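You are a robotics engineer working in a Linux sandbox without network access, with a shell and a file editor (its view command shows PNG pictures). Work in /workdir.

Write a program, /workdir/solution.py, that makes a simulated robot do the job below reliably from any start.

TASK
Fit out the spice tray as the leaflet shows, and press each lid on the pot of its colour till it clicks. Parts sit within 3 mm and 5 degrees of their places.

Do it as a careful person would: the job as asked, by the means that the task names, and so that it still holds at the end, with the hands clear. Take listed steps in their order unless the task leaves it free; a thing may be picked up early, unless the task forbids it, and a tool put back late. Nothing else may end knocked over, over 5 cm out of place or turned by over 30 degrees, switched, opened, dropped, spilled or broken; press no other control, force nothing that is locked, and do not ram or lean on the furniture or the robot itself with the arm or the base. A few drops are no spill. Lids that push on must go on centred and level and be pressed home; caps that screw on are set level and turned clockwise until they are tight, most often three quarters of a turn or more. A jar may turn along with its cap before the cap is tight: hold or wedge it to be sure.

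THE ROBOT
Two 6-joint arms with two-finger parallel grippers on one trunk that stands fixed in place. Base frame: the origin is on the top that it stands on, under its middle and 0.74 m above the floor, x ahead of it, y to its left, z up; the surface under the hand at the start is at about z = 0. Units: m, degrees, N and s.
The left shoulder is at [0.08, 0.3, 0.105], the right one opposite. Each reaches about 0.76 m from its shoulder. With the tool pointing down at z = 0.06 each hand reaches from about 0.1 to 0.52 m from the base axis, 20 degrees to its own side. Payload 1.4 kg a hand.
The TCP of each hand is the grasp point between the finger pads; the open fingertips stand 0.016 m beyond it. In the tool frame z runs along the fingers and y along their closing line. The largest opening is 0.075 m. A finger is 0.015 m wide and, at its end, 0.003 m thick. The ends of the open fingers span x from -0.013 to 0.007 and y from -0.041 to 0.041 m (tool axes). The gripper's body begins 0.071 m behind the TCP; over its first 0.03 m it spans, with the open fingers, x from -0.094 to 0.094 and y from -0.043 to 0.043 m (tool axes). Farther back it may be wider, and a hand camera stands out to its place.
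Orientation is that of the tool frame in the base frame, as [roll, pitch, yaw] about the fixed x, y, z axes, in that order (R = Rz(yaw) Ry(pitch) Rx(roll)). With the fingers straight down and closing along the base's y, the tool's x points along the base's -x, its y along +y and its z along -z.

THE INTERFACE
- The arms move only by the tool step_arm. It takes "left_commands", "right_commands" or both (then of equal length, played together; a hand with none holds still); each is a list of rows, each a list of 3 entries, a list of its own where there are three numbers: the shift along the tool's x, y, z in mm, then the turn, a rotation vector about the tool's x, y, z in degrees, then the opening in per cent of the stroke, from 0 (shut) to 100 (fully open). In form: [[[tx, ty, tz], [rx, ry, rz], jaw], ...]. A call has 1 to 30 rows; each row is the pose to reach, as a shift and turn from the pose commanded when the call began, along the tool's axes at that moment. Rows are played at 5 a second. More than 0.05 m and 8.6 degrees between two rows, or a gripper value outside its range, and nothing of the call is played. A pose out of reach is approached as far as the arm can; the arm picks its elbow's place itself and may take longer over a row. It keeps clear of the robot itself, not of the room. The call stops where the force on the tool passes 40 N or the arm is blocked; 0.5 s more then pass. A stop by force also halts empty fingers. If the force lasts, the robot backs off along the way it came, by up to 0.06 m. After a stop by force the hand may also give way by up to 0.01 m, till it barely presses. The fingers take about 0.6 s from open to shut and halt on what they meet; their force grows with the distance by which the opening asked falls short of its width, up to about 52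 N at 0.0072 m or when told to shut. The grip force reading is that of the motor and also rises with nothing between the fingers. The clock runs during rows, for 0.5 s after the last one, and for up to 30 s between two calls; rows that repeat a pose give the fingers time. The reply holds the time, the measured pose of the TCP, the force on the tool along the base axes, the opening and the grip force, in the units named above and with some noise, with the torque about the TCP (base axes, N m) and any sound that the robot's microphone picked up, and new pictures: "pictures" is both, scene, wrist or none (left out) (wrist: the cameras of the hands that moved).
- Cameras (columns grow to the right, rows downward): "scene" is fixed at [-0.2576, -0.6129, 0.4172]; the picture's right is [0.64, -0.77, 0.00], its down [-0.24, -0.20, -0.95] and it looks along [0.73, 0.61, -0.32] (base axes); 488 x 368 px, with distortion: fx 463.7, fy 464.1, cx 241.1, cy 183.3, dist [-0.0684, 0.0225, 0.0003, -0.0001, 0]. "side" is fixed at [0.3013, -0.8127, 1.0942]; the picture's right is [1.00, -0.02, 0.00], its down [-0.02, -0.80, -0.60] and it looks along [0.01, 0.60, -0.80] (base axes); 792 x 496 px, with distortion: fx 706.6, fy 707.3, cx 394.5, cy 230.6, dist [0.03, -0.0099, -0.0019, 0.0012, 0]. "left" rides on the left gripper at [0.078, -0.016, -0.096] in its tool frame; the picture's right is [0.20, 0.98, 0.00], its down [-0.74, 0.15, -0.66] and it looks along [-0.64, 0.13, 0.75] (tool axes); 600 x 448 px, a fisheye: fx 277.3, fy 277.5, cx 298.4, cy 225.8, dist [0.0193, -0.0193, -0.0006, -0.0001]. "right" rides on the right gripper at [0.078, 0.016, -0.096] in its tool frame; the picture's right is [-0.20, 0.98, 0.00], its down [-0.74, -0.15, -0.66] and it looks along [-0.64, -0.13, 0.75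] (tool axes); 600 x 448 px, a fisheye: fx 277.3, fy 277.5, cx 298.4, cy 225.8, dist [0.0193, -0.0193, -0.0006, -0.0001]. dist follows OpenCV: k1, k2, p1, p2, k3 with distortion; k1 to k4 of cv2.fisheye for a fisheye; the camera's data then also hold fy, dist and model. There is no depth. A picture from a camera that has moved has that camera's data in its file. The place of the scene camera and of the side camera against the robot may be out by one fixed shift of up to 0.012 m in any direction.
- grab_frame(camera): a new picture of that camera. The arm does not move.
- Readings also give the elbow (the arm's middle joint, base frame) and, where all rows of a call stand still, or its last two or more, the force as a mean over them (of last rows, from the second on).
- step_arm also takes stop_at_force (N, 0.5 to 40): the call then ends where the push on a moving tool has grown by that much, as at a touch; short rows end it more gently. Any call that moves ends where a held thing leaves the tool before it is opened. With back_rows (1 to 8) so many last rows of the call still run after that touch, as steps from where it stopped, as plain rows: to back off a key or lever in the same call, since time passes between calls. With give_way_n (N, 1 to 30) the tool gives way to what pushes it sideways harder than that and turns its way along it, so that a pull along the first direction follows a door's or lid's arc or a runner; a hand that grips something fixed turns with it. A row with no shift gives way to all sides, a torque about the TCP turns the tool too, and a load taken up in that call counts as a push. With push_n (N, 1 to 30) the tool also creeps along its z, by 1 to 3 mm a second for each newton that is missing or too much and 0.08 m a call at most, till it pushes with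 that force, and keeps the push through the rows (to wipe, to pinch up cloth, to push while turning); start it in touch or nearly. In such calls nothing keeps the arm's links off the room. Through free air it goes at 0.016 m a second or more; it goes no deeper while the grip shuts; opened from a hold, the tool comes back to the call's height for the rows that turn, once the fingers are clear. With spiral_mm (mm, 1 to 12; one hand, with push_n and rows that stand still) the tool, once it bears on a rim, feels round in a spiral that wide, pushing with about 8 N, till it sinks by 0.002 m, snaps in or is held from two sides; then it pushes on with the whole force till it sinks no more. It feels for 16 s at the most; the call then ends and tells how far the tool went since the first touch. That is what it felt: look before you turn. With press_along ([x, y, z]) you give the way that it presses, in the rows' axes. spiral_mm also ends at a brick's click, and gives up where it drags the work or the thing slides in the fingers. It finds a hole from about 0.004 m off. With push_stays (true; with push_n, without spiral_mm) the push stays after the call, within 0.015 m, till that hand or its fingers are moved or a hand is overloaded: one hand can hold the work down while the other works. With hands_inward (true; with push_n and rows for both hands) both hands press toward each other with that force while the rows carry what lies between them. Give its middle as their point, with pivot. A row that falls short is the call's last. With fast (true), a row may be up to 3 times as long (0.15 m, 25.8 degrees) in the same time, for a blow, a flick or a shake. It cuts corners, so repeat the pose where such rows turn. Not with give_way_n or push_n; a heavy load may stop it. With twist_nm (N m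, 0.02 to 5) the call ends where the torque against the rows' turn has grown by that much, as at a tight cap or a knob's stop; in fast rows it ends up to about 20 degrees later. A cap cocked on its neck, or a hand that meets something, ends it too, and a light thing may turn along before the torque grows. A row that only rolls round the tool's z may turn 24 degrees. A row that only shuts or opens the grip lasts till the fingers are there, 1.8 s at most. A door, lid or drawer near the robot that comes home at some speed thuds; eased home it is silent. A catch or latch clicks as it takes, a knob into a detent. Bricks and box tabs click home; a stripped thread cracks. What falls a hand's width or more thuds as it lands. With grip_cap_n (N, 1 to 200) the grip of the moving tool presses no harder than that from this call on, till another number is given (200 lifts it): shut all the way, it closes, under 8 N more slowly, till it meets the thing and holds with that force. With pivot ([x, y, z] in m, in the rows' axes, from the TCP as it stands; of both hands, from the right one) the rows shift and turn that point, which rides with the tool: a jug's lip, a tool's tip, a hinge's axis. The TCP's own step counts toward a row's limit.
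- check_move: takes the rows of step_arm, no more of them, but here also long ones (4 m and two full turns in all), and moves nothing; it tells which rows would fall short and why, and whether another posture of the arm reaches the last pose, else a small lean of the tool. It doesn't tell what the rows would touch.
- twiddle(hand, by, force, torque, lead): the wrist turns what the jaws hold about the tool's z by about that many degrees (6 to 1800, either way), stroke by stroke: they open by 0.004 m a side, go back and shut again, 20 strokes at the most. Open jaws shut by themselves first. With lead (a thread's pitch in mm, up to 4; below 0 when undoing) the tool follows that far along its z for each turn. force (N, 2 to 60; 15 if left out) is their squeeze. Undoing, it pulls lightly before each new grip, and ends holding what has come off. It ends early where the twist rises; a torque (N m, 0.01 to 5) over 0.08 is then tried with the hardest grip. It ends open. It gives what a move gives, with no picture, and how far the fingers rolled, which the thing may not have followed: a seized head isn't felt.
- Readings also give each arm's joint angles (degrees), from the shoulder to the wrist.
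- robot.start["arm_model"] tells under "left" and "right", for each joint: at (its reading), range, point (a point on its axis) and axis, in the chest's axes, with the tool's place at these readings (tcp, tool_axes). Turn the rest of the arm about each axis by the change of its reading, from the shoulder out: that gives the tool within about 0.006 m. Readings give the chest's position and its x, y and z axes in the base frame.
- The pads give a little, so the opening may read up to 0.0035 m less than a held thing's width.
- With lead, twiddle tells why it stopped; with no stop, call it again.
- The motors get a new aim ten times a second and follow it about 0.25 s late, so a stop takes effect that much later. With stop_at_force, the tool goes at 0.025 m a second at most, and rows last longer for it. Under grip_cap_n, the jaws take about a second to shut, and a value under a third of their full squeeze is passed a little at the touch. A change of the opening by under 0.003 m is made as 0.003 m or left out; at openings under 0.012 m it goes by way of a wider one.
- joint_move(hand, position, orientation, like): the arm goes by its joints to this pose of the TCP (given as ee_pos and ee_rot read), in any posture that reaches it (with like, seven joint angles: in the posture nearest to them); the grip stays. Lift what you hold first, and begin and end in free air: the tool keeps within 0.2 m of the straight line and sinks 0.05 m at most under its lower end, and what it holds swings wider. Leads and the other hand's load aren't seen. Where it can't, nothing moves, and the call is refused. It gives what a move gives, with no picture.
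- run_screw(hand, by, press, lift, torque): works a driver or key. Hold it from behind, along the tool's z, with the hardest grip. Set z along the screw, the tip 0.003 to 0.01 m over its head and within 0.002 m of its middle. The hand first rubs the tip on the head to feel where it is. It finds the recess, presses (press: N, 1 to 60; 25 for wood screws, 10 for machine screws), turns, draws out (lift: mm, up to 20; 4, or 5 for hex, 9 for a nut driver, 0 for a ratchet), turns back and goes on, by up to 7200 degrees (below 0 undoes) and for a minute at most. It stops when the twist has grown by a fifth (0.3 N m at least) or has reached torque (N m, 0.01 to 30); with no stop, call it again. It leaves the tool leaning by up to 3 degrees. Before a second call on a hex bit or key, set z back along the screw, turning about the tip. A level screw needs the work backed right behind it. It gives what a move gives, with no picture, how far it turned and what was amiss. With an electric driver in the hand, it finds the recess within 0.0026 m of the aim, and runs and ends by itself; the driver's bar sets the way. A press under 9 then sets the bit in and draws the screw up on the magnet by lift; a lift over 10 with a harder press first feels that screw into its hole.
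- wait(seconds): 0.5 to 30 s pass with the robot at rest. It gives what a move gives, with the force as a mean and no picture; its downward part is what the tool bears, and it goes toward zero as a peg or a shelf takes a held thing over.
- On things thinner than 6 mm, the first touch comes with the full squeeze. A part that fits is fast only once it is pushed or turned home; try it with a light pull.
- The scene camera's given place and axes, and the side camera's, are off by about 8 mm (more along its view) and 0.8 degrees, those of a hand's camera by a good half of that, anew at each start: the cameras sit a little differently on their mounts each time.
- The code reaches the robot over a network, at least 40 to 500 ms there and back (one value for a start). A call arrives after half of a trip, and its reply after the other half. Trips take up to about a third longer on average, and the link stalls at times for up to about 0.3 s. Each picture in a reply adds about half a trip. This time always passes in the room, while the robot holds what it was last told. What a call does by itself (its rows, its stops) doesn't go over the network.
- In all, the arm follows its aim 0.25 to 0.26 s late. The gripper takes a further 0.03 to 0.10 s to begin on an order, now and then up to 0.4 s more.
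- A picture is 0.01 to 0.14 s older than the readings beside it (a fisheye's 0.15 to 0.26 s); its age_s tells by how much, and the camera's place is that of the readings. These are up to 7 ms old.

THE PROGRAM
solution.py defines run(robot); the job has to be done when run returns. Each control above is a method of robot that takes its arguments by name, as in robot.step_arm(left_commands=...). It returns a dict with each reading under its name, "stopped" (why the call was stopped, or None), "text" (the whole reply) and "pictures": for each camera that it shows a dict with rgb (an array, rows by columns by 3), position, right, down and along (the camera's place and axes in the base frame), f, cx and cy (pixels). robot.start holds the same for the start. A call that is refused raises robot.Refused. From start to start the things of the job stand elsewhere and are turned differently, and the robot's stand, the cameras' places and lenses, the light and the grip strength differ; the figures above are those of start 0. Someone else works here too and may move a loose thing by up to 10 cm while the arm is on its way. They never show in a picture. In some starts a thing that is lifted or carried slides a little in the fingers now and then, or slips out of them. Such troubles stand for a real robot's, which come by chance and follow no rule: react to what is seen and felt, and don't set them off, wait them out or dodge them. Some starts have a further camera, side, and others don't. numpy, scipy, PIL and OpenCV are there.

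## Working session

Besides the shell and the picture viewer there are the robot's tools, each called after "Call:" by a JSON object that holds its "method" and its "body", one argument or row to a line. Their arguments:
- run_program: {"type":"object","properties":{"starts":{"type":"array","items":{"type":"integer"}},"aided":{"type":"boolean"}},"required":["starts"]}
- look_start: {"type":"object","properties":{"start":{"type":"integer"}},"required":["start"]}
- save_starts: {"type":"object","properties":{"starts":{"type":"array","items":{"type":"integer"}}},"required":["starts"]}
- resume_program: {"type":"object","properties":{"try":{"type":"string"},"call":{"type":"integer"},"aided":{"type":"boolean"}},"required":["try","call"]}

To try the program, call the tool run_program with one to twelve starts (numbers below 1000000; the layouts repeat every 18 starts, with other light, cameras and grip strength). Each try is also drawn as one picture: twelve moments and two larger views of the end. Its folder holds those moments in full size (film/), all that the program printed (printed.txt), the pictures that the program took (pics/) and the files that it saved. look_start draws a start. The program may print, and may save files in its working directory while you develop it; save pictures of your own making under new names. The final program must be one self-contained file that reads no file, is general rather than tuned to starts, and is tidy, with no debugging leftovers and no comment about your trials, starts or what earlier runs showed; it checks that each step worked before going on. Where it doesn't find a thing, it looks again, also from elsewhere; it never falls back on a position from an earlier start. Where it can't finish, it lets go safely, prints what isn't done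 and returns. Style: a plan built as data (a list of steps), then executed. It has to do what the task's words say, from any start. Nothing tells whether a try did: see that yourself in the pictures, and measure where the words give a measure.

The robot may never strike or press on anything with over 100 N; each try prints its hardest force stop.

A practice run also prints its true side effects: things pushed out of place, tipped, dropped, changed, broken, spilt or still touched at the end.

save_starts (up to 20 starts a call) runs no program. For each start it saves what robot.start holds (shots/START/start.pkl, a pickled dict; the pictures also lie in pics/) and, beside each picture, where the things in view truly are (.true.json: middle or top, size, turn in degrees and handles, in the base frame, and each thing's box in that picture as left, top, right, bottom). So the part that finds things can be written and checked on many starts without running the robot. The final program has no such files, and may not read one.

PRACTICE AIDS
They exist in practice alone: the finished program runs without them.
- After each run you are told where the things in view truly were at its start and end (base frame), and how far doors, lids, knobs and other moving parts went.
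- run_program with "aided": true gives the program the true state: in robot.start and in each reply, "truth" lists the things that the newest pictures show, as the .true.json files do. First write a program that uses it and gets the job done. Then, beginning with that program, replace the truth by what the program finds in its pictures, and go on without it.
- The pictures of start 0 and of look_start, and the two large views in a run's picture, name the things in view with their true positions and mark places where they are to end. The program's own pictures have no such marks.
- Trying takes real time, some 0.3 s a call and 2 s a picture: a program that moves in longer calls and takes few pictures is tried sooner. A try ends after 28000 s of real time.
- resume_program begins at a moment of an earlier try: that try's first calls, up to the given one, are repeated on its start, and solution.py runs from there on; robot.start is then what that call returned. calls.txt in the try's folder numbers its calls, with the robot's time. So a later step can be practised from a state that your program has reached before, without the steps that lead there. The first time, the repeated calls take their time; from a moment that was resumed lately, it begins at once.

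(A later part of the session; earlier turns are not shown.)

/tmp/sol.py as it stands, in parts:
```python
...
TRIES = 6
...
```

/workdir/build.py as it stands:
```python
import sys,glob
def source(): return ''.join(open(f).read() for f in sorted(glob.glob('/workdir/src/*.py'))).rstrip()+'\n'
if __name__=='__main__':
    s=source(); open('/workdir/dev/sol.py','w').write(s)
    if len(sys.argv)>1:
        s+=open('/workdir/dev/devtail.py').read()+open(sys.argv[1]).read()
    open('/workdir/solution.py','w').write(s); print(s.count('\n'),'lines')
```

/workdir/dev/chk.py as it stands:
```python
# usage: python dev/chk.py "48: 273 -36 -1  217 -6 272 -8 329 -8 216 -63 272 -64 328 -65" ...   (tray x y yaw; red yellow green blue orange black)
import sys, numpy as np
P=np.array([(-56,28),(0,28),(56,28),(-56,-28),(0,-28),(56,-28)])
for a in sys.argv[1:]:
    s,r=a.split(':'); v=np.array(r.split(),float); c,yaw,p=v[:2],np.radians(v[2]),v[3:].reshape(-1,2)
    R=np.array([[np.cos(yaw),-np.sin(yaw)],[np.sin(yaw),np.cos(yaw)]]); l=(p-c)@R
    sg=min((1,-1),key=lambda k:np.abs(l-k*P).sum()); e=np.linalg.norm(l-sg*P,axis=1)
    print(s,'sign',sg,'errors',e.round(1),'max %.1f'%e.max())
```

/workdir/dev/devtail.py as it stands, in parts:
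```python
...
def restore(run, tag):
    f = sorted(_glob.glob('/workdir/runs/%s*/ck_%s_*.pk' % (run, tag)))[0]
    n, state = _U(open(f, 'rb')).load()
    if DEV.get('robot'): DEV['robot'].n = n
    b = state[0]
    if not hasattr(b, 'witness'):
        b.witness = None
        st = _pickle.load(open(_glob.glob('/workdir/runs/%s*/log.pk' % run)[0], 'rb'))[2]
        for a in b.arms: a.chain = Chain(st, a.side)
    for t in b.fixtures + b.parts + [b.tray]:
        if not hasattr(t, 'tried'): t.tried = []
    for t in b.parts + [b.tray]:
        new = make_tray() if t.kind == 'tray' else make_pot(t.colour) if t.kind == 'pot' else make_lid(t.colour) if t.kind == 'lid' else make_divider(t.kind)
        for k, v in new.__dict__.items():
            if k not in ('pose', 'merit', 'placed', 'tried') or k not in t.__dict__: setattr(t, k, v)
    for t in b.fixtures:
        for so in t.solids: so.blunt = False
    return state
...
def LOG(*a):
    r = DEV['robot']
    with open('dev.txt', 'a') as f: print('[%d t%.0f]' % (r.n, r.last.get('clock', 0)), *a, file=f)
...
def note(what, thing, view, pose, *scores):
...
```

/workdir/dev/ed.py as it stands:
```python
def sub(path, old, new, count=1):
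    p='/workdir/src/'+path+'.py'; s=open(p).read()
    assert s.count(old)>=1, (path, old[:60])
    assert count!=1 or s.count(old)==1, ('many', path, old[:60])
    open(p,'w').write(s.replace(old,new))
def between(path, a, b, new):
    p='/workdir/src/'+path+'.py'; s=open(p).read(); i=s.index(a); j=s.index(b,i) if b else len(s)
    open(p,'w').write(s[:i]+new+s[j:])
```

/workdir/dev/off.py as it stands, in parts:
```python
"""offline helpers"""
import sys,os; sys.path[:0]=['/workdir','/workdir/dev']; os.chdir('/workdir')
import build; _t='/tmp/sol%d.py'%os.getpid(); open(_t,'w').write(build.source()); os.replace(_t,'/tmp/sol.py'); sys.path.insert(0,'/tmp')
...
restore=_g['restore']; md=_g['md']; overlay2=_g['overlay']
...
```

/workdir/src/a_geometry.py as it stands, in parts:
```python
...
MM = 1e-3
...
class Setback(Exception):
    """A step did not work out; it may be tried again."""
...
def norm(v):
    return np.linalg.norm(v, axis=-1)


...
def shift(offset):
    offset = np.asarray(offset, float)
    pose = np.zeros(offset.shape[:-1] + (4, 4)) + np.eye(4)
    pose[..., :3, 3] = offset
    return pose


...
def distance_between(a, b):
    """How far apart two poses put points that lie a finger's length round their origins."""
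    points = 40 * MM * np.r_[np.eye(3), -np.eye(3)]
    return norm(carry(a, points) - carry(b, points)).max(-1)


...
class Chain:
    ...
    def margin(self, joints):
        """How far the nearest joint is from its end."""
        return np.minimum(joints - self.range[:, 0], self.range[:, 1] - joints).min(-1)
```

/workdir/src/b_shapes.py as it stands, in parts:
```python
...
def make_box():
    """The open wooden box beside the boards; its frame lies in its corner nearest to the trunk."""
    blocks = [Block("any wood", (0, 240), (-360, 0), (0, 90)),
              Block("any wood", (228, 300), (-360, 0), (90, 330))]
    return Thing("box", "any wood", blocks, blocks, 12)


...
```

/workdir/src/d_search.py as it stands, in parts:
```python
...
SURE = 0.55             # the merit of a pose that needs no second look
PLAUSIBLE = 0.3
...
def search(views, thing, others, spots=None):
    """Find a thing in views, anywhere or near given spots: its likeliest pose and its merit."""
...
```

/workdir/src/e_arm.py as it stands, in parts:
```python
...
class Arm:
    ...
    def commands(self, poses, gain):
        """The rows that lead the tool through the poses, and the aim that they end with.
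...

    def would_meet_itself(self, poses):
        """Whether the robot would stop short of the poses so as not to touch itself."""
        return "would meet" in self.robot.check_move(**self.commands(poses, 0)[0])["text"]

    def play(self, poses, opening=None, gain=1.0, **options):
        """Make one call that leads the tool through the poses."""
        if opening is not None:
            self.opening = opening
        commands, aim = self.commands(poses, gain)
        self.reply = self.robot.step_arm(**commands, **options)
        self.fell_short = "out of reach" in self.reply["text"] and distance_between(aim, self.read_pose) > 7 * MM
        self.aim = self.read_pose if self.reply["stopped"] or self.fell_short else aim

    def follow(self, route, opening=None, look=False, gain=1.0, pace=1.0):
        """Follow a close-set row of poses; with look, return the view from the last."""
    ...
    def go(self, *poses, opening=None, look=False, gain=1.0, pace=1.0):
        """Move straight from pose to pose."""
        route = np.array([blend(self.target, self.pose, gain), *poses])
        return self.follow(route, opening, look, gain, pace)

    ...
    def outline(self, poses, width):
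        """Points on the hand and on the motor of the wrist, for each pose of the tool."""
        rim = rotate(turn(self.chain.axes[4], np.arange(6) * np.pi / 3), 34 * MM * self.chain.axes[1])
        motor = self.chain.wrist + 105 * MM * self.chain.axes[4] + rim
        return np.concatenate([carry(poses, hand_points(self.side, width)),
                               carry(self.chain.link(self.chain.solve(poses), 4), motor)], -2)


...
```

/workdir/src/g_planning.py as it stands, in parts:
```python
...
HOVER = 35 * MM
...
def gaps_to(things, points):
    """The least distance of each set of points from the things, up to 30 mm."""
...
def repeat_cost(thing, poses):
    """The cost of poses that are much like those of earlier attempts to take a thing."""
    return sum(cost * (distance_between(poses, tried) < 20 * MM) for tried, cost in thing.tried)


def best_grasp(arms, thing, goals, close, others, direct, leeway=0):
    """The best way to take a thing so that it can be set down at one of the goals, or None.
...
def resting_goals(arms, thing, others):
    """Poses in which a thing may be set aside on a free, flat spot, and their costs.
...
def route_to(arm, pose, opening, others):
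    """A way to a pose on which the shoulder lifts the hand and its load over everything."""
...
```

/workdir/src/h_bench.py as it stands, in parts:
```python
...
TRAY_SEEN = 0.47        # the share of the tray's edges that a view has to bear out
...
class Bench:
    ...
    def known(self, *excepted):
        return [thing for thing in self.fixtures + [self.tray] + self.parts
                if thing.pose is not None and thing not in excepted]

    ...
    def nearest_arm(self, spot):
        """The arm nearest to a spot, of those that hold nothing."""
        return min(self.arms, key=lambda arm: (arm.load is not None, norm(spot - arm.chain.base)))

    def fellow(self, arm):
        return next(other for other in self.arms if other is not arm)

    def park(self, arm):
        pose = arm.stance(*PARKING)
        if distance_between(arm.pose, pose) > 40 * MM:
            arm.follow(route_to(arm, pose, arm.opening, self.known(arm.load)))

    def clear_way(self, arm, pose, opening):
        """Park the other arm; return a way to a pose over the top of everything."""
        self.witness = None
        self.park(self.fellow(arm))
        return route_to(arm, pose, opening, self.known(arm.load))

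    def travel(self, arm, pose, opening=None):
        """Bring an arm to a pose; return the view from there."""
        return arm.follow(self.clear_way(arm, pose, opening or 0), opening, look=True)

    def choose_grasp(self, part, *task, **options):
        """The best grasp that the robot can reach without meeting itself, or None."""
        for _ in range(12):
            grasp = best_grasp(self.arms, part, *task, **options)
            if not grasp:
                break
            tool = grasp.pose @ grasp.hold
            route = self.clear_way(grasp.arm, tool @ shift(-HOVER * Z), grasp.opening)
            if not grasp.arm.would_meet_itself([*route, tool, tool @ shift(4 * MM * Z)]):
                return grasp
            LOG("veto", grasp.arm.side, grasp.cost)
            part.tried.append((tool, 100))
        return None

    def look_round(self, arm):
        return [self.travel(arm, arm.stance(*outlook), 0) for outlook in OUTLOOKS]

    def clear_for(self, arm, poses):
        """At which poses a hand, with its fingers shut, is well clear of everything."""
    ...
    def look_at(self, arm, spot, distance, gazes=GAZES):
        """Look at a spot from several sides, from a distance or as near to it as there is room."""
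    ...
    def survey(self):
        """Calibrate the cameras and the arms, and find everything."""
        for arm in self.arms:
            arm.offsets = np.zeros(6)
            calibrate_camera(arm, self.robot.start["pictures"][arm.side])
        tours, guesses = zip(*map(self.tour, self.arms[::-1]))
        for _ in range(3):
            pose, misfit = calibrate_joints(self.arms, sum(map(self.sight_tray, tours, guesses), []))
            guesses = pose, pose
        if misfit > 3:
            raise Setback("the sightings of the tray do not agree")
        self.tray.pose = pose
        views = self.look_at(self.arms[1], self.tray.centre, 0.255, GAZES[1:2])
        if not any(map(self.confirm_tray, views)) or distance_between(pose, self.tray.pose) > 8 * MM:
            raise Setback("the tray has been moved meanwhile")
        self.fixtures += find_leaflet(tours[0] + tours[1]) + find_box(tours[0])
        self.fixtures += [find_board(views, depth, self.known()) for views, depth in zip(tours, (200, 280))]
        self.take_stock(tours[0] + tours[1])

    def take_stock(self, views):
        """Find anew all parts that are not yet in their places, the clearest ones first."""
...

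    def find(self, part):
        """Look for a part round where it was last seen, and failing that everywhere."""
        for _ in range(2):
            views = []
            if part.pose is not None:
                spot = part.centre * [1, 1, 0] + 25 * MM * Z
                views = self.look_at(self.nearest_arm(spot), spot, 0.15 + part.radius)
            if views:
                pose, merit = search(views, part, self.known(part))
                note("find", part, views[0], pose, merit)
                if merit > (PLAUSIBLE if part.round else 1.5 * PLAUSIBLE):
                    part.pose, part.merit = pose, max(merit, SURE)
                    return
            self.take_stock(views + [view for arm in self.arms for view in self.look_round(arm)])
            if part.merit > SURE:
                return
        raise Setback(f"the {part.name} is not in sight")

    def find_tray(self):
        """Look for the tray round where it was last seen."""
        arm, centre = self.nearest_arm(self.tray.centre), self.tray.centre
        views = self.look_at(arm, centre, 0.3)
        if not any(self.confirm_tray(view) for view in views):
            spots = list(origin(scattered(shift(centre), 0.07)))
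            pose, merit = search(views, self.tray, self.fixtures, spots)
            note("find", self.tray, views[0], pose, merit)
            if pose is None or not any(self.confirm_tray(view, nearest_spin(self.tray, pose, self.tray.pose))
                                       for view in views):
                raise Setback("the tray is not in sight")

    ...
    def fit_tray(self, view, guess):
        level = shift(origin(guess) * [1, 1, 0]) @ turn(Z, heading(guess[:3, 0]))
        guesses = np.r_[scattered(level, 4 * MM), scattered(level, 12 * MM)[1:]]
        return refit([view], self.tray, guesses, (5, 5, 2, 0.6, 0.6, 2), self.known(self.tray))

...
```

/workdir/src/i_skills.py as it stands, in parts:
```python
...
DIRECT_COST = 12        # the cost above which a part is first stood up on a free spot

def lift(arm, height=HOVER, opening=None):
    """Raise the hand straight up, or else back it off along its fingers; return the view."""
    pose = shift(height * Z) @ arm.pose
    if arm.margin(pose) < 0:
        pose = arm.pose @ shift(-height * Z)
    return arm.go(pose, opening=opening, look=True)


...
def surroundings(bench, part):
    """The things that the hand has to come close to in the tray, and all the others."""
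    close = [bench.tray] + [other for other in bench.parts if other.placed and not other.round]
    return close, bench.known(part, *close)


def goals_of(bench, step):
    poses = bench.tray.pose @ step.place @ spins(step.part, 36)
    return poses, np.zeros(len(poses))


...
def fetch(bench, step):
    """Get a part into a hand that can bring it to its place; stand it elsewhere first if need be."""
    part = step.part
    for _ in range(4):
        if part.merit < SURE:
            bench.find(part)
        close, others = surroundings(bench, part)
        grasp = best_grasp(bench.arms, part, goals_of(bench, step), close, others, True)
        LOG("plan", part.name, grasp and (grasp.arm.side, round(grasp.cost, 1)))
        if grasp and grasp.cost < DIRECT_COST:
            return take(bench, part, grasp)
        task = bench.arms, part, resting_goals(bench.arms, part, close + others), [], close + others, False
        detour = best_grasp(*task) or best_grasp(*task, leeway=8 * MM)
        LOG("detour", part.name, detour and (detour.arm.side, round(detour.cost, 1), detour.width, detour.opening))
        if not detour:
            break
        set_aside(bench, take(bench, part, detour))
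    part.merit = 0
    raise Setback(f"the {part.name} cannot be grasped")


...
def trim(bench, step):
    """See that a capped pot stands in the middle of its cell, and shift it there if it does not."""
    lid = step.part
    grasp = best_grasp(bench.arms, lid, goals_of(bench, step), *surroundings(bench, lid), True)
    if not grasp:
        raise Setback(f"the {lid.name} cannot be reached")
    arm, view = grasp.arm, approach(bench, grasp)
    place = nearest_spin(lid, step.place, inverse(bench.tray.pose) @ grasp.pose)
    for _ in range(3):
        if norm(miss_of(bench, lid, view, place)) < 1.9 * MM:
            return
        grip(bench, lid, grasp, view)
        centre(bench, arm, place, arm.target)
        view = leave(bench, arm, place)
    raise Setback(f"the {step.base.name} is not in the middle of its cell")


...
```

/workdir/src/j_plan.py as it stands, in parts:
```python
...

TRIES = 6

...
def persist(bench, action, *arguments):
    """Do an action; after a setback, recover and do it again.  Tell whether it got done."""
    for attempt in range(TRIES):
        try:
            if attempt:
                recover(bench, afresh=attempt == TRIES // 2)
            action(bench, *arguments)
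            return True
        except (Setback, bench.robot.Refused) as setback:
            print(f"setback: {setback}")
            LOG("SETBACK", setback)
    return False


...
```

```bash
cd /workdir; cat > /tmp/e.py <<'E'
import sys; sys.path.insert(0,'/workdir/dev')
from ed import *
between('e_arm','    def would_meet_itself','    def play(','''    def can_reach(self, pose):
        """Whether the robot can hold the tool at a pose and keep clear of itself."""
        return "no clear posture" not in self.robot.check_move(**self.commands([pose], 0)[0])["text"]

''')
between('h_bench','    def clear_way','    def look_round','''    def travel(self, arm, pose, opening=None):
        """Bring an arm to a pose over the top of everything, with the other one parked; return the view."""
        self.witness = None
        self.park(self.fellow(arm))
        return arm.follow(route_to(arm, pose, opening or 0, self.known(arm.load)), opening, look=True)

    def choose_grasp(self, part, *task, limit=BARRED):
        """The best grasp that costs less than a limit and that the robot can reach, or None."""
        self.witness = None
        for _ in range(15):
            grasp = best_grasp(self.arms, part, *task)
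            if not grasp or grasp.cost >= limit:
                break
            self.park(self.fellow(grasp.arm))
            tool = grasp.pose @ grasp.hold
            if all(grasp.arm.can_reach(tool @ shift(depth * Z)) for depth in (3 * MM, -HOVER)):
                return grasp
            LOG("veto", grasp.arm.side, grasp.cost)
            part.tried.append((tool, BARRED))
        return None

''')
sub('g_planning','distance_between(poses, tried) < 20 * MM','distance_between(poses, tried) < 12 * MM')
sub('g_planning','''SLANT = ''','''BARRED = 200                            # the cost of a grasp that is out of the question
SLANT = ''')
sub('i_skills','''        grasp = best_grasp(bench.arms, part, goals_of(bench, step), close, others, True)
''','''        grasp = bench.choose_grasp(part, goals_of(bench, step), close, others, True, limit=DIRECT_COST)
''')
sub('i_skills','''        if grasp and grasp.cost < DIRECT_COST:
''','''        if grasp:
''')
sub('i_skills','''        task = bench.arms, part, resting_goals(bench.arms, part, close + others), [], close + others, False
        detour = best_grasp(*task) or best_grasp(*task, leeway=8 * MM)
''','''        task = part, resting_goals(bench.arms, part, close + others), [], close + others, False
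        detour = bench.choose_grasp(*task) or bench.choose_grasp(*task, 8 * MM)
''')
sub('i_skills','grasp = best_grasp(bench.arms, lid, goals_of','grasp = bench.choose_grasp(lid, goals_of')
between('h_bench','''        self.tray.pose = pose
        views = self.look_at(self.arms[1]''','''        self.fixtures += find_leaflet''','''        again, support = self.fit_tray(self.travel(self.arms[1], tours[0][-1].tool), pose)
        LOG("again", distance_between(again, pose) / MM, support)
        if support < TRAY_SEEN or distance_between(again, pose) > 8 * MM:
            raise Setback("the tray has been moved meanwhile")
        self.tray.pose, self.tray.merit = pose, SURE
''')
between('h_bench','    def find(self, part)','    def find_tray','''    def find(self, part):
        """Look for a part round where it was last seen, and failing that everywhere."""
        for _ in range(3):
            views, pose, merit = [], None, 0
            if part.pose is not None:
                spot = part.centre * [1, 1, 0] + 25 * MM * Z
                views = self.look_at(self.nearest_arm(spot), spot, 0.15 + part.radius)
            if views:
                pose, merit = search(views, part, self.known(part))
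                note("find", part, views[0], pose, merit)
            if merit > (PLAUSIBLE if part.round else 1.5 * PLAUSIBLE):
                part.pose, part.merit = pose, max(merit, SURE)
                if norm(part.centre - spot) < (0.15 if merit > SURE else 0.05):
                    return
            else:
                self.take_stock(views + [view for arm in self.arms for view in self.look_round(arm)])
                if part.merit > SURE:
                    return
        raise Setback(f"the {part.name} is not in sight")

''')
sub('j_plan','TRIES = 6','TRIES = 9')
sub('j_plan','afresh=attempt == TRIES // 2','afresh=attempt % 3 == 0')
sub('i_skills','''def lift(arm, height=HOVER, opening=None):''','''def lift(arm):''')
sub('i_skills','''    pose = shift(height * Z) @ arm.pose
    if arm.margin(pose) < 0:
        pose = arm.pose @ shift(-height * Z)
    return arm.go(pose, opening=opening, look=True)''','''    pose = shift(HOVER * Z) @ arm.pose
    if arm.margin(pose) < 0:
        pose = arm.pose @ shift(-HOVER * Z)
    return arm.go(pose, look=True)''')
E
python /tmp/e.py; grep -n "lift(" src/i_skills.py; sed -i "s/if not hasattr(t, 'tried'): t.tried = \[\]/t.tried = [x for x in getattr(t, 'tried', []) if isinstance(x, tuple)]/; s/for so in t.solids: so.blunt = False/for so in t.solids: so.blunt = False\n    for a in b.arms: a.fell_short = False/" dev/devtail.py; cat dev/t_plan.py
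```

```text
6:def lift(arm):
47:    if not bench.confirm_load(lift(grasp.arm)):
168:    view = lift(arm)
271:    lift(arm)
403:        view = lift(arm) if origin(arm.pose)[2] < 0.1 else arm.look()
from off import *
import time
PLACES={'green':(56,28),'yellow':(0,28),'red':(-56,28),'black':(56,-28),'orange':(0,-28),'blue':(-56,-28)}
for s in map(int,sys.argv[1].split(',')):
    st=load(s); arms=[Arm(Fake(st),h) for h in ('left','right')]; T=[t for t in map(make,truth(s)) if t]
    tray=[t for t in T if t.kind=='tray'][0]; rack=[t for t in T if t.kind=='long divider'][0].centre*[1,1,0]
    if np.cos(heading(tray.pose[:3,0])+45*DEG)<0: tray.pose=tray.pose@turn(Z,np.pi)
    B=[make_board(280),make_board(200)]; B[0].pose=shift(rack+[-.078,0,0]); B[1].pose=shift(rack+[-.083,-.492,0])
    leaf=make_leaflet(); leaf.pose=shift(rack+[.092,-.23,0])@turn(Z,90*DEG)@turn(X,30*DEG)
    for t in T:
        if t.t['tilt']>5:
            b=B[t.kind=='pot']; d=t.centre-b.centre; e=np.abs(d[:2])-b.corners.max(0)[:2]; out=np.eye(3)[e.argmax()]*np.sign(d[e.argmax()])
            if t.t['tilt']>80: out=rotate(turn(Z,(t.t['yaw']+90)*DEG),X)
            t.pose=shift(t.centre)@turn(np.cross(Z,out),t.t['tilt']*DEG)@shift(-t.middle)
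    fix=B+[leaf,make_post([0,0,0],600)]+[make_post(a.chain.base,140) for a in arms]
    order=[t for t in T if t.kind=='long divider']+[t for t in T if t.kind=='short divider']+[t for k in ('pot','lid') for c in COLOURS for t in T if t.kind==k and t.colour==c]
    o=[];t0=time.time()
    for i,t in enumerate(order):
        g=tray.pose@(shift([0,0,.008]) if i==0 else shift([.056*i-.084,0,.008])@turn(Z,np.pi/2) if i<3 else shift(np.r_[PLACES[t.colour],8+37*(t.kind=='lid')]*MM))
        for k in range(3):
            close=[tray]+[x for x in T if x.placed and 'div' in x.kind]; oth=[x for x in T if x is not t and x not in close]+fix
            G=g@spins(t,36); r=best_grasp(arms,t,(G,np.zeros(len(G))),close,oth,True)
            if r and r.cost<12: o.append('%s:%s%.0f/%.0f'%(t.name[0]+t.name.split()[1][0],r.arm.side[0],np.degrees(np.arctan2(-r.hold[0,2],-r.hold[2,2])),r.cost)); break
            R=resting_goals(arms,t,close+oth); r2=best_grasp(arms,t,R,[],close+oth,False)
            if not r2: o.append(t.name+' STUCK'+(' %.0f'%r.cost if r else '')); break
            c,p=best_puts(r2.arm,t,r2.hold[None],r2.width,R,[],close+oth); p=p[0]; tl=tilt_of(p)/DEG
            o.append('[%s t%d%s %s w%d phi%.0f ->(%.2f,%.2f) %.0f c%.0f]'%(t.name,tilt_of(t.pose)/DEG+.5,' d%.0f'%r.cost if r else '',r2.arm.side[0],r2.width/MM,np.degrees(np.arctan2(-r2.hold[0,2],-r2.hold[2,2])),*origin(p)[:2],tl,r2.cost))
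            t.pose=p if tl>80 else shift([*origin(p)[:2],round(t.lowest(p),3)])
        t.pose=g; t.placed=True
    print(s,'%.0fs'%(time.time()-t0),*o)
```

```bash
cd /workdir; cat > /tmp/a.py <<'E'
import sys,time; sys.path.insert(0,'/workdir/dev')
from off import *
def plan_for(run,k,box):
    bench,plan=restore(run,'s%d'%k); step=plan[0]; part=step.part
    b=make_box(); b.pose=shift([*box,0]); bench.fixtures.append(b)
    close,others=surroundings(bench,part)
    for i in range(4):
        t=time.time()
        g=best_grasp(bench.arms,part,goals_of(bench,step),close,others,True)
        task=bench.arms,part,resting_goals(bench.arms,part,close+others),[],close+others,False
        d=best_grasp(*task)
        for x in (g,d):
            if x:
                tool=x.pose@x.hold; print(part.name,'direct' if x is g else 'detour',x.arm.side,'%.1f'%x.cost,tool[:3,2],tool[:3,0],'gap box %.0f'%(gaps_to([b],x.arm.outline(tool,x.opening)+0.05*Z*0)*1000),'%.1fs'%(time.time()-t))
        if not d: break
        part.tried.append((d.pose@d.hold,BARRED))
plan_for('030_start67',7,(.342,-.516))
plan_for('030_start69',6,(.398,-.564))
E
python /tmp/a.py
```

```text
yellow pot detour right 28.0 [-0.01 -0.34 -0.94] [ 0.02  0.94 -0.34] gap box 13 0.2s
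yellow pot detour right 28.2 [ 0.  0. -1.] [-0.02 -1.   -0.  ] gap box 14 0.2s
yellow pot detour right 28.7 [ 0.17 -0.17 -0.97] [ 0.05  0.98 -0.17] gap box 8 0.2s
yellow pot detour right 29.4 [-0.17 -0.17 -0.97] [ 0.01 -0.99  0.17] gap box 8 0.2s
green pot detour right 30.0 [-0.34  0.18 -0.92] [-0.94 -0.02  0.35] gap box 9 0.2s
green pot detour right 30.0 [-0.17  0.34 -0.92] [-0.98 -0.02  0.17] gap box 5 0.2s
green pot detour right 34.7 [-0.36 -0.15 -0.92] [-0.93  0.1   0.35] gap box 9 0.2s
green pot detour right 39.2 [-0.18  0.01 -0.98] [-0.98  0.04  0.18] gap box 16 0.2s
```

```bash
cd /workdir; python build.py dev/x_full.py
```

```text
2168 lines
```

Call:
{"method": "run_program", "body": {
  "starts": [85,87,89,74,76,77]
}}

```text
start 85: the program ran to its end; ended at 1361 s after 697 calls; force stops 0; side effects: none; picture: runs/032_start85/film.png
truly, at the start (base frame, m): spice tray middle [0.313, -0.003, 0.018], turned -87.0 degrees; long divider middle [0.396, 0.255, 0.032], turned -90.0 degrees; short divider middle [0.353, 0.255, 0.032], turned -90.0 degrees; short divider middle [0.439, 0.255, 0.032], turned -90.0 degrees; red spice pot middle [0.202, -0.274, 0.029], turned 100.0 degrees; yellow spice pot middle [0.371, -0.409, 0.022], turned 180.0 degrees; green spice pot middle [0.165, -0.2, 0.022], turned -85.0 degrees; blue spice pot middle [0.482, -0.331, 0.022], turned -94.0 degrees; orange spice pot middle [0.283, -0.203, 0.039], turned 31.0 degrees; black spice pot middle [0.4, -0.245, 0.039], turned -72.0 degrees; red pot lid middle [0.339, 0.148, 0.03], turned 5.0 degrees; yellow pot lid middle [0.291, 0.261, 0.03], turned 119.0 degrees; green pot lid middle [0.441, 0.123, 0.021], turned 134.0 degrees; blue pot lid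 middle [0.316, 0.359, 0.03], turned 141.0 degrees; orange pot lid middle [0.386, 0.386, 0.022], turned -171.0 degrees; black pot lid middle [0.182, 0.238, 0.03], turned -83.0 degrees
truly, at the end (base frame, m): spice tray middle [0.315, -0.002, 0.018], turned -87.0 degrees; long divider middle [0.315, -0.002, 0.022], turned -87.0 degrees; short divider middle [0.314, 0.026, 0.022], turned 3.0 degrees; short divider middle [0.317, -0.03, 0.022], turned 3.0 degrees; red spice pot middle [0.339, 0.055, 0.029], turned -61.0 degrees; yellow spice pot middle [0.344, 0.0, 0.029], turned 149.0 degrees; green spice pot middle [0.345, -0.056, 0.029], turned -13.0 degrees; blue spice pot middle [0.285, 0.052, 0.029], turned -107.0 degrees; orange spice pot middle [0.286, -0.003, 0.029], turned 154.0 degrees; black spice pot middle [0.29, -0.06, 0.029], turned -61.0 degrees; red pot lid middle [0.339, 0.055, 0.056], turned -133.0 degrees; yellow pot lid middle [0.344, 0.0, 0.056], turned 90.0 degrees; green pot lid middle [0.345, -0.056, 0.056], turned 153.0 degrees; blue pot lid middle [0.285, 0.052, 0.056], turned 80.0 degrees; orange pot lid middle [0.286, -0.003, 0.056], turned 49.0 degrees; black pot lid middle [0.29, -0.06, 0.056], turned -152.0 degrees
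setback: row 1 steps farther than a row can; nothing moved
setback: the red pot is not seen in its place
setback: the red lid has not gone into its pot
setback: the red lid has not gone into its pot
setback: the red lid has not gone into its pot
setback: the red lid has not gone into its pot
setback: the red lid has not gone into its pot
setback: the red lid has not gone into its pot
setback: the red lid has not gone into its pot
all steps are done

start 87: the program ran to its end; ended at 1335 s after 549 calls; force stops 0; side effects: none; picture: runs/032_start87/film.png
truly, at the start (base frame, m): spice tray middle [0.331, -0.037, 0.018], turned -89.0 degrees; long divider middle [0.446, 0.205, 0.032], turned -90.0 degrees; short divider middle [0.403, 0.205, 0.032], turned -90.0 degrees; short divider middle [0.489, 0.205, 0.032], turned -90.0 degrees; red spice pot middle [0.244, -0.257, 0.039], turned 1.0 degrees; yellow spice pot middle [0.452, -0.159, 0.021], turned -174.0 degrees; green spice pot middle [0.172, -0.343, 0.022], turned 91.0 degrees; blue spice pot middle [0.514, -0.343, 0.021], turned -169.0 degrees; orange spice pot middle [0.31, -0.291, 0.039], turned -89.0 degrees; black spice pot middle [0.399, -0.235, 0.039], turned 83.0 degrees; red pot lid middle [0.252, 0.095, 0.03], turned 2.0 degrees; yellow pot lid middle [0.482, 0.047, 0.012], turned 117.0 degrees; green pot lid middle [0.338, 0.205, 0.03], turned -90.0 degrees; blue pot lid middle [0.243, 0.298, 0.03], turned 145.0 degrees; orange pot lid middle [0.403, 0.306, 0.03], turned 21.0 degrees; black pot lid middle [0.213, 0.192, 0.02], turned -148.0 degrees
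truly, at the end (base frame, m): spice tray middle [0.331, -0.037, 0.018], turned -89.0 degrees; long divider middle [0.331, -0.037, 0.022], turned -89.0 degrees; short divider middle [0.331, -0.065, 0.022], turned 1.0 degrees; short divider middle [0.33, -0.009, 0.022], turned 1.0 degrees; red spice pot middle [0.358, 0.019, 0.029], turned 37.0 degrees; yellow spice pot middle [0.359, -0.037, 0.029], turned -146.0 degrees; green spice pot middle [0.359, -0.094, 0.029], turned -129.0 degrees; blue spice pot middle [0.302, 0.017, 0.029], turned -16.0 degrees; orange spice pot middle [0.304, -0.038, 0.029], turned -64.0 degrees; black spice pot middle [0.305, -0.093, 0.029], turned -148.0 degrees; red pot lid middle [0.358, 0.019, 0.056], turned -4.0 degrees; yellow pot lid middle [0.359, -0.037, 0.056], turned 85.0 degrees; green pot lid middle [0.359, -0.094, 0.056], turned -123.0 degrees; blue pot lid middle [0.302, 0.017, 0.056], turned 48.0 degrees; orange pot lid middle [0.304, -0.038, 0.056], turned -26.0 degrees; black pot lid middle [0.305, -0.093, 0.056], turned -98.0 degrees
setback: the hand does not get to the green pot
all steps are done

start 89: the program ran to its end; ended at 1102 s after 642 calls; force stops 0; side effects: none; picture: runs/032_start89/film.png
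truly, at the start (base frame, m): spice tray middle [0.348, 0.06, 0.018], turned -90.0 degrees; long divider middle [0.446, 0.305, 0.032], turned -90.0 degrees; short divider middle [0.403, 0.305, 0.032], turned -90.0 degrees; short divider middle [0.489, 0.305, 0.032], turned -90.0 degrees; red spice pot middle [0.413, -0.176, 0.039], turned -171.0 degrees; yellow spice pot middle [0.55, -0.165, 0.022], turned -84.0 degrees; green spice pot middle [0.356, -0.077, 0.039], turned 104.0 degrees; blue spice pot middle [0.382, -0.253, 0.039], turned -113.0 degrees; orange spice pot middle [0.484, -0.003, 0.022], turned 3.0 degrees; black spice pot middle [0.27, -0.18, 0.028], turned -179.0 degrees; red pot lid middle [0.319, 0.189, 0.03], turned -173.0 degrees; yellow pot lid middle [0.216, 0.187, 0.021], turned 139.0 degrees; green pot lid middle [0.338, 0.305, 0.03], turned -90.0 degrees; blue pot lid middle [0.328, 0.436, 0.022], turned 74.0 degrees; orange pot lid middle [0.249, 0.403, 0.03], turned -12.0 degrees; black pot lid middle [0.241, 0.278, 0.03], turned -66.0 degrees
truly, at the end (base frame, m): spice tray middle [0.368, 0.097, 0.018], turned -89.0 degrees; long divider middle [0.367, 0.097, 0.022], turned 91.0 degrees; short divider middle [0.367, 0.069, 0.022], turned -179.0 degrees; short divider middle [0.367, 0.125, 0.022], turned -179.0 degrees; red spice pot middle [0.394, 0.154, 0.029], turned -131.0 degrees; yellow spice pot middle [0.395, 0.098, 0.029], turned -31.0 degrees; green spice pot middle [0.395, 0.041, 0.029], turned 111.0 degrees; blue spice pot middle [0.339, 0.153, 0.029], turned -33.0 degrees; orange spice pot middle [0.339, 0.098, 0.029], turned 139.0 degrees; black spice pot middle [0.339, 0.041, 0.029], turned -51.0 degrees;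 red pot lid middle [0.394, 0.154, 0.056], turned -99.0 degrees; yellow pot lid middle [0.395, 0.098, 0.056], turned -149.0 degrees; green pot lid middle [0.395, 0.041, 0.056], turned -131.0 degrees; blue pot lid middle [0.339, 0.153, 0.056], turned 11.0 degrees; orange pot lid middle [0.339, 0.098, 0.056], turned -65.0 degrees; black pot lid middle [0.339, 0.041, 0.056], turned -96.0 degrees
setback: the short divider is not where it was
setback: the red lid is not where it was
setback: the black lid is not where it was
all steps are done

start 74: the program ran to its end; ended at 977 s after 463 calls; force stops 0; side effects: none; picture: runs/032_start74/film.png
truly, at the start (base frame, m): spice tray middle [0.332, -0.039, 0.018], turned -95.0 degrees; long divider middle [0.446, 0.205, 0.032], turned -90.0 degrees; short divider middle [0.403, 0.205, 0.032], turned -90.0 degrees; short divider middle [0.489, 0.205, 0.032], turned -90.0 degrees; red spice pot middle [0.288, -0.29, 0.039], turned 123.0 degrees; yellow spice pot middle [0.393, -0.463, 0.022], turned -175.0 degrees; green spice pot middle [0.468, -0.131, 0.021], turned -150.0 degrees; blue spice pot middle [0.288, -0.364, 0.039], turned 38.0 degrees; orange spice pot middle [0.389, -0.242, 0.039], turned -136.0 degrees; black spice pot middle [0.462, -0.291, 0.039], turned -81.0 degrees; red pot lid middle [0.405, 0.096, 0.03], turned -91.0 degrees; yellow pot lid middle [0.302, 0.11, 0.03], turned 17.0 degrees; green pot lid middle [0.289, 0.182, 0.03], turned 89.0 degrees; blue pot lid middle [0.338, 0.281, 0.03], turned -90.0 degrees; orange pot lid middle [0.251, 0.337, 0.021], turned -36.0 degrees; black pot lid middle [0.231, 0.225, 0.03], turned -90.0 degrees
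truly, at the end (base frame, m): spice tray middle [0.332, -0.039, 0.018], turned -95.0 degrees; long divider middle [0.332, -0.038, 0.022], turned -95.0 degrees; short divider middle [0.329, -0.066, 0.022], turned -5.0 degrees; short divider middle [0.334, -0.011, 0.022], turned -5.0 degrees; red spice pot middle [0.363, 0.015, 0.029], turned 163.0 degrees; yellow spice pot middle [0.359, -0.043, 0.029], turned 43.0 degrees; green spice pot middle [0.356, -0.096, 0.029], turned -129.0 degrees; blue spice pot middle [0.309, 0.02, 0.029], turned 176.0 degrees; orange spice pot middle [0.303, -0.037, 0.029], turned -23.0 degrees; black spice pot middle [0.299, -0.091, 0.029], turned -136.0 degrees; red pot lid middle [0.363, 0.015, 0.056], turned -30.0 degrees; yellow pot lid middle [0.359, -0.043, 0.056], turned -5.0 degrees; green pot lid middle [0.356, -0.096, 0.056], turned 54.0 degrees; blue pot lid middle [0.309, 0.02, 0.056], turned -148.0 degrees; orange pot lid middle [0.303, -0.037, 0.056], turned -136.0 degrees; black pot lid middle [0.299, -0.091, 0.056], turned 92.0 degrees
setback: the right arm was stopped: stopped in row 5 (right hand): the held thing left the tool; the commanded pose is now the measured one
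all steps are done

start 76: the program ran to its end; ended at 954 s after 451 calls; force stops 0; side effects: none; picture: runs/032_start76/film.png
truly, at the start (base frame, m): spice tray middle [0.343, -0.035, 0.018], turned -94.0 degrees; long divider middle [0.444, 0.21, 0.032], turned -88.0 degrees; short divider middle [0.401, 0.208, 0.032], turned -88.0 degrees; short divider middle [0.487, 0.212, 0.032], turned -88.0 degrees; red spice pot middle [0.235, -0.275, 0.021], turned -2.0 degrees; yellow spice pot middle [0.494, -0.403, 0.029], turned -156.0 degrees; green spice pot middle [0.36, -0.216, 0.039], turned -64.0 degrees; blue spice pot middle [0.404, -0.37, 0.039], turned -29.0 degrees; orange spice pot middle [0.454, -0.212, 0.039], turned 37.0 degrees; black spice pot middle [0.217, -0.173, 0.022], turned 88.0 degrees; red pot lid middle [0.356, 0.128, 0.03], turned 47.0 degrees; yellow pot lid middle [0.272, 0.109, 0.03], turned -124.0 degrees; green pot lid middle [0.336, 0.206, 0.03], turned -88.0 degrees; blue pot lid middle [0.333, 0.281, 0.03], turned -88.0 degrees; orange pot lid middle [0.428, 0.341, 0.021], turned -104.0 degrees; black pot lid middle [0.26, 0.202, 0.03], turned -88.0 degrees
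truly, at the end (base frame, m): spice tray middle [0.343, -0.035, 0.018], turned -94.0 degrees; long divider middle [0.343, -0.035, 0.022], turned -94.0 degrees; short divider middle [0.341, -0.063, 0.022], turned -4.0 degrees; short divider middle [0.345, -0.007, 0.022], turned -4.0 degrees; red spice pot middle [0.374, 0.019, 0.029], turned 68.0 degrees; yellow spice pot middle [0.371, -0.036, 0.029], turned -92.0 degrees; green spice pot middle [0.367, -0.092, 0.029], turned -43.0 degrees; blue spice pot middle [0.318, 0.024, 0.029], turned 118.0 degrees; orange spice pot middle [0.316, -0.033, 0.029], turned 59.0 degrees; black spice pot middle [0.312, -0.087, 0.029], turned -102.0 degrees; red pot lid middle [0.374, 0.019, 0.056], turned 14.0 degrees; yellow pot lid middle [0.371, -0.036, 0.056], turned -149.0 degrees; green pot lid middle [0.367, -0.092, 0.056], turned -130.0 degrees; blue pot lid middle [0.318, 0.024, 0.056], turned -131.0 degrees; orange pot lid middle [0.316, -0.033, 0.056], turned -159.0 degrees; black pot lid middle [0.312, -0.087, 0.056], turned -129.0 degrees
all steps are done

start 77: the program ran to its end; ended at 972 s after 522 calls; force stops 0; side effects: none; picture: runs/032_start77/film.png
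truly, at the start (base frame, m): spice tray middle [0.315, 0.066, 0.018], turned -98.0 degrees; long divider middle [0.446, 0.305, 0.032], turned -90.0 degrees; short divider middle [0.403, 0.305, 0.032], turned -90.0 degrees; short divider middle [0.489, 0.305, 0.032], turned -90.0 degrees; red spice pot middle [0.336, -0.185, 0.039], turned 151.0 degrees; yellow spice pot middle [0.459, -0.137, 0.021], turned 74.0 degrees; green spice pot middle [0.3, -0.108, 0.039], turned 75.0 degrees; blue spice pot middle [0.319, -0.354, 0.022], turned 176.0 degrees; orange spice pot middle [0.424, -0.216, 0.039], turned 15.0 degrees; black spice pot middle [0.205, -0.144, 0.028], turned 91.0 degrees; red pot lid middle [0.467, 0.169, 0.019], turned 150.0 degrees; yellow pot lid middle [0.272, 0.216, 0.03], turned 88.0 degrees; green pot lid middle [0.338, 0.305, 0.03], turned -90.0 degrees; blue pot lid middle [0.362, 0.411, 0.03], turned 89.0 degrees; orange pot lid middle [0.272, 0.42, 0.03], turned 11.0 degrees; black pot lid middle [0.262, 0.305, 0.03], turned -90.0 degrees
truly, at the end (base frame, m): spice tray middle [0.316, 0.066, 0.018], turned -98.0 degrees; long divider middle [0.316, 0.065, 0.022], turned 82.0 degrees; short divider middle [0.312, 0.037, 0.022], turned 172.0 degrees; short divider middle [0.32, 0.093, 0.022], turned 172.0 degrees; red spice pot middle [0.351, 0.117, 0.029], turned -37.0 degrees; yellow spice pot middle [0.345, 0.061, 0.029], turned 103.0 degrees; green spice pot middle [0.336, 0.005, 0.029], turned 70.0 degrees; blue spice pot middle [0.297, 0.126, 0.029], turned 64.0 degrees; orange spice pot middle [0.288, 0.071, 0.029], turned 33.0 degrees; black spice pot middle [0.28, 0.014, 0.029], turned 99.0 degrees; red pot lid middle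 [0.351, 0.117, 0.056], turned -179.0 degrees; yellow pot lid middle [0.345, 0.061, 0.056], turned 68.0 degrees; green pot lid middle [0.336, 0.005, 0.056], turned 152.0 degrees; blue pot lid middle [0.297, 0.126, 0.056], turned 30.0 degrees; orange pot lid middle [0.288, 0.071, 0.056], turned -66.0 degrees; black pot lid middle [0.28, 0.014, 0.056], turned -134.0 degrees
setback: the tray is not where it was
setback: the tray is not where it was
setback: the red pot is not held as it has to be
all steps are done
```

```bash
cd /workdir; python dev/chk.py "85: 315 -2 -87 339 55 344 0 345 -56 285 52 286 -3 290 -60" "87: 331 -37 -89 358 19 359 -37 359 -94 302 17 304 -38 305 -93" "89: 368 97 -89 394 154 395 98 395 41 339 153 339 98 339 41" "74: 332 -39 -95 363 15 359 -43 356 -96 309 20 303 -37 299 -91" "76: 343 -35 -94 374 19 371 -36 367 -92 318 24 316 -33 312 -87" "77: 316 66 -98 351 117 345 61 336 5 297 126 288 71 280 14"; for s in 85 87 89 74 76 77; do echo == $s; grep -h "calibration\|again\|veto" runs/032_start$s/dev.txt | tail -n +3 | cut -c1-150; done; echo; grep -h "tray tray" runs/032_start89/dev.txt | awk '{print}' | python -c "
import sys,re
for l in sys.stdin:
    v=[float(x) for x in re.search(r'moved \[(.*?)\]',l)[1].split()]
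    if max(map(abs,v[:2]))>7: print(l.strip())
"
```

```text
85 sign 1 errors [1.1 1.2 1.  1.  1.1 0.6] max 1.2
87 sign 1 errors [0.5 0.5 1.8 1.5 1.1 1.1] max 1.8
89 sign 1 errors [1.1 1.1 2.  0.5 1.8 2. ] max 2.0
74 sign 1 errors [1.9 1.8 1.6 0.8 1.2 1.4] max 1.9
76 sign 1 errors [0.8 1.  0.8 1.5 0.9 2.1] max 2.1
77 sign 1 errors [0.8 1.7 1.6 1.1 1.1 0.7] max 1.7
== 85
[16 t50] calibration 0.8494660183669009 2.5546151446281335 [ 1.48  0.47 -0.03  0.87  1.81 -0.15 -0.86  0.6  -0.13  3.2   0.76 -3.83]
[18 t63] again 0.8973543372080978 0.85616964
== 87
[16 t54] calibration 0.8297107933382089 2.421181747136999 [ 0.79  0.68 -0.57  0.36  1.88 -0.48 -0.19  0.17  0.28  1.49  2.25  3.12]
[18 t68] again 1.0116295922794498 0.7986049
== 89
[16 t46] calibration 0.8437144308466922 2.8587390899238585 [ 0.34 -0.3  -0.03 -3.07 -0.34  4.29 -2.16  0.74 -0.39  0.61 -0.19 -1.04]
[18 t58] again 1.1336605185423467 0.90533286
== 74
[16 t52] calibration 0.9510188794005858 2.5958019069364173 [-0.94  0.28  0.69  3.67  1.1  -1.27  1.36 -0.41  0.39  1.13  0.77 -1.19]
[18 t66] again 0.9681913728135549 0.8538722
== 76
[16 t52] calibration 0.6551207030259347 1.7794980430189404 [ 0.6   0.08 -0.28 -1.8   1.01  0.53 -0.83  0.04  0.22 -0.4   0.63  0.91]
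[18 t65] again 1.192888564181986 0.82050776
[165 t0] veto left 8.527945822464718
[166 t0] veto left 8.630764839859783
== 77
[16 t48] calibration 1.0590304998742484 3.3048761850064103 [-3.62 -1.04  1.58  3.12  0.29  0.29  1.7  -0.43 -0.25 -2.84 -3.54 -0.79]
[18 t60] again 1.0260025789466025 0.88851714

[257 t510] tray tray r moved [ 2.7 13.2  0.  -0.2 -0.2 -0.1] z 1.2 tilt 0.7 [0.73]
[286 t544] tray tray r moved [ 3.4  9.3  1.1 -0.6 -0.6 -0.2] z 2.9 tilt 0.5 [0.93]
```

```bash
cd /workdir; grep -B12 -m1 "SETBACK row 1" runs/032_start85/dev.txt | cut -c1-170; echo ...; grep -B14 -A16 -m1 "SETBACK the red pot is not seen" runs/032_start85/dev.txt | grep -v "tray tray"| cut -c1-170; echo ...;  grep -B22 -m1 "SETBACK the red lid" runs/032_start85/dev.txt | grep -v "tray tray"| cut -c1-170
```

```text
[118 t281] checkpoint s5
[119 t0] witness tray r moved [ 1.7 -0.4  1.6 -0.2  0.9  0.3] z 1.3 tilt 0.5 [0.76]
[119 t0] HEIGHTS [1.31 1.55] 0.76363635
[119 t0] checkpoint s6
[119 t0] plan green pot None
[122 t0] detour green pot ('left', np.float64(16.5), 0.044, 0.06)
[123 t291] confirm green pot l moved [ -0.7   0.9   6.7 -13.1  -0.2  -0.5] z 27.4 tilt 89.2 [0.77 0.4 ]
[124 t294] confirm green pot l moved [  1.4   0.5   0.2 -30.8  -1.8   0.4] z 27.5 tilt 89.1 [0.72 0.37]
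[126 t299] grasp miss [-0.05  0.02 -0.66  0.09  0.23 -0.03] width 0.0425 51.4
[127 t300] load green pot l moved [ 0.5 -0.1 -1.6  0.   0.1  0. ] z 53.5 tilt 88.8 [0.7]
[127 t300] aside 8.124250121707835 [256.97 177.08  26.78] 23.99999999999994
[128 t307] load green pot l moved [ 0.   0.1  0.  -0.   0.  -0. ] z 63.1 tilt 24.5 [0.69]
[133 t318] SETBACK row 1 steps farther than a row can; nothing moved
...
[217 t490] measure [10.39  0.97 37.11 -0.14 -6.11 -0.45] F [-0.2 -1.3 -0.3]
[218 t492] load red pot r moved [-0.  -0.1  0.  -0.   0.  -0. ] z 42.6 tilt 0.1 [0.66]
[218 t492] measure [-4.44 -1.3  33.84 -0.07  0.08 -0.17] F [ 0.4 -0.3 -1. ]
[219 t495] load red pot r moved [-0.  0.  0.  0.  0. -0.] z 33.2 tilt 2.5 [0.63]
[219 t495] measure [-3.76 -1.6  25.03 -0.67  2.63 -0.02] F [-0.2  0.8  2.8]
[221 t498] press 2 [-5.  -0.1 10.3] False [  7.71  -0.65 -15.94   1.9    2.73   0.15]
[222 t500] placed red pot r moved [ 1.6  0.6 -0.   0.  -0.  -0. ] z 5.5 tilt 0.7 [0.4]
[222 t500] MISS red pot [-3.32  1.15  0.  ] [-4.4  0.6  9. ]
[233 t513] press 2 [-2.3  0.4  3. ] False [-0.23 -0.03 -1.02  0.34  0.39  0.27]
[234 t514] placed red pot r moved [-0.4 -0.8  0.   0.  -0.  -0. ] z 7.8 tilt 0.4 [0.33]
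[234 t514] SETBACK the red pot is not seen in its place
[244 t539] placed red pot l moved [ 4.3  1.4  0.  -0.   0.   0. ] z -2.6 tilt 0.5 [0.38]
[244 t539] checkpoint s9
[247 t0] plan black pot ('right', np.float64(0.0))
[248 t548] confirm black pot r moved [-2.8  1.8  2.3 -0.4 -0.6 -0. ] z 16.5 tilt 0.8 [0.85 0.49]
[249 t550] confirm black pot r moved [ 0.2  0.2 -0.1 -0.3  0.1 -0.1] z 16.4 tilt 0.9 [0.85 0.59]
[251 t553] grasp miss [-0.17  0.    2.65  0.    0.34  0.15] width 0.0425 51.8
[252 t554] load black pot r moved [ 0. -0.  0.  0. -0. -0.] z 49.1 tilt 0.9 [0.72]
[252 t554] put 0.036709111498791296
[253 t558] load black pot r moved [ 0.  0.  0. -0. -0. -0.] z 44.5 tilt 0.9 [0.74]
[253 t558] measure [-2.37  2.76 37.18 -0.21 -1.06 -0.32] F [-1.1  0.6 -0.5]
[254 t560] load black pot r moved [-0.  0. -0. -0. -0. -0.] z 40.7 tilt 0.3 [0.75]
[254 t560] measure [ 0.62  1.56 33.32  0.05 -0.54  0.36] F [-0.3 -0.9 -0.2]
...
[394 t831] load red lid l moved [-0.3 -0.  -0.2  0.  -1.   0. ] z 45.3 tilt 2.0 [0.85]
[394 t831] put 0.29956928609752626
[395 t834] load red lid l moved [ 0.  0.  0. -0.  0. -0.] z 88.2 tilt 0.8 [0.8]
[395 t834] measure [-1.66 -2.23 45.83 -0.68  0.05 -0.03] F [-1.5  0.9 -0.4]
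[396 t836] load red lid l moved [ 0. -0. -0. -0.  0.  0.] z 71.4 tilt 0.2 [0.73]
[396 t836] measure [-2.33 -0.67 28.71  0.02  0.42  0.17] F [-0.1 -0.1  0.1]
[396 t836] placed red pot l moved [ 3.6 -3.  -0.   0.  -0.  -0. ] z -3.2 tilt 0.4 [0.65]
[397 t838] load red lid l moved [ 0.  0. -0. -0.  0.  0.] z 59.6 tilt 0.7 [0.76]
[397 t838] measure [ 1.43 -0.17 16.91 -0.08 -0.5   0.13] F [ 0.7  0.8 -0.8]
[401 t844] load red lid l moved [ 0. -0. -0. -0.  0.  0.] z 49.8 tilt 0.3 [0.72]
[401 t844] measure [ 1.22  0.95  6.86  0.17 -0.02 -0.07] F [-0.6  1.5  0.3]
[403 t847] load red lid l moved [ 0.  0. -0. -0.  0.  0.] z 49.9 tilt 0.1 [0.74]
[403 t847] measure [ 0.27 -0.66  6.99  0.02  0.09 -0.02] F [-0.5  0.7 -0.4]
[404 t849] press 2 [ 2.7 -1.1  6.2] False [-0.78 -1.02 -3.12  0.33 -0.13 -0.04]
[405 t850] load red lid l moved [ 0.  0. -0. -0.  0.  0.] z 45.9 tilt 0.4 [0.7]
[405 t850] measure [ 0.65 -1.35  3.95 -0.27 -0.12 -0.02] F [-1.8  1.9  4.3]
[405 t850] SETBACK the red lid has not gone into its pot
```

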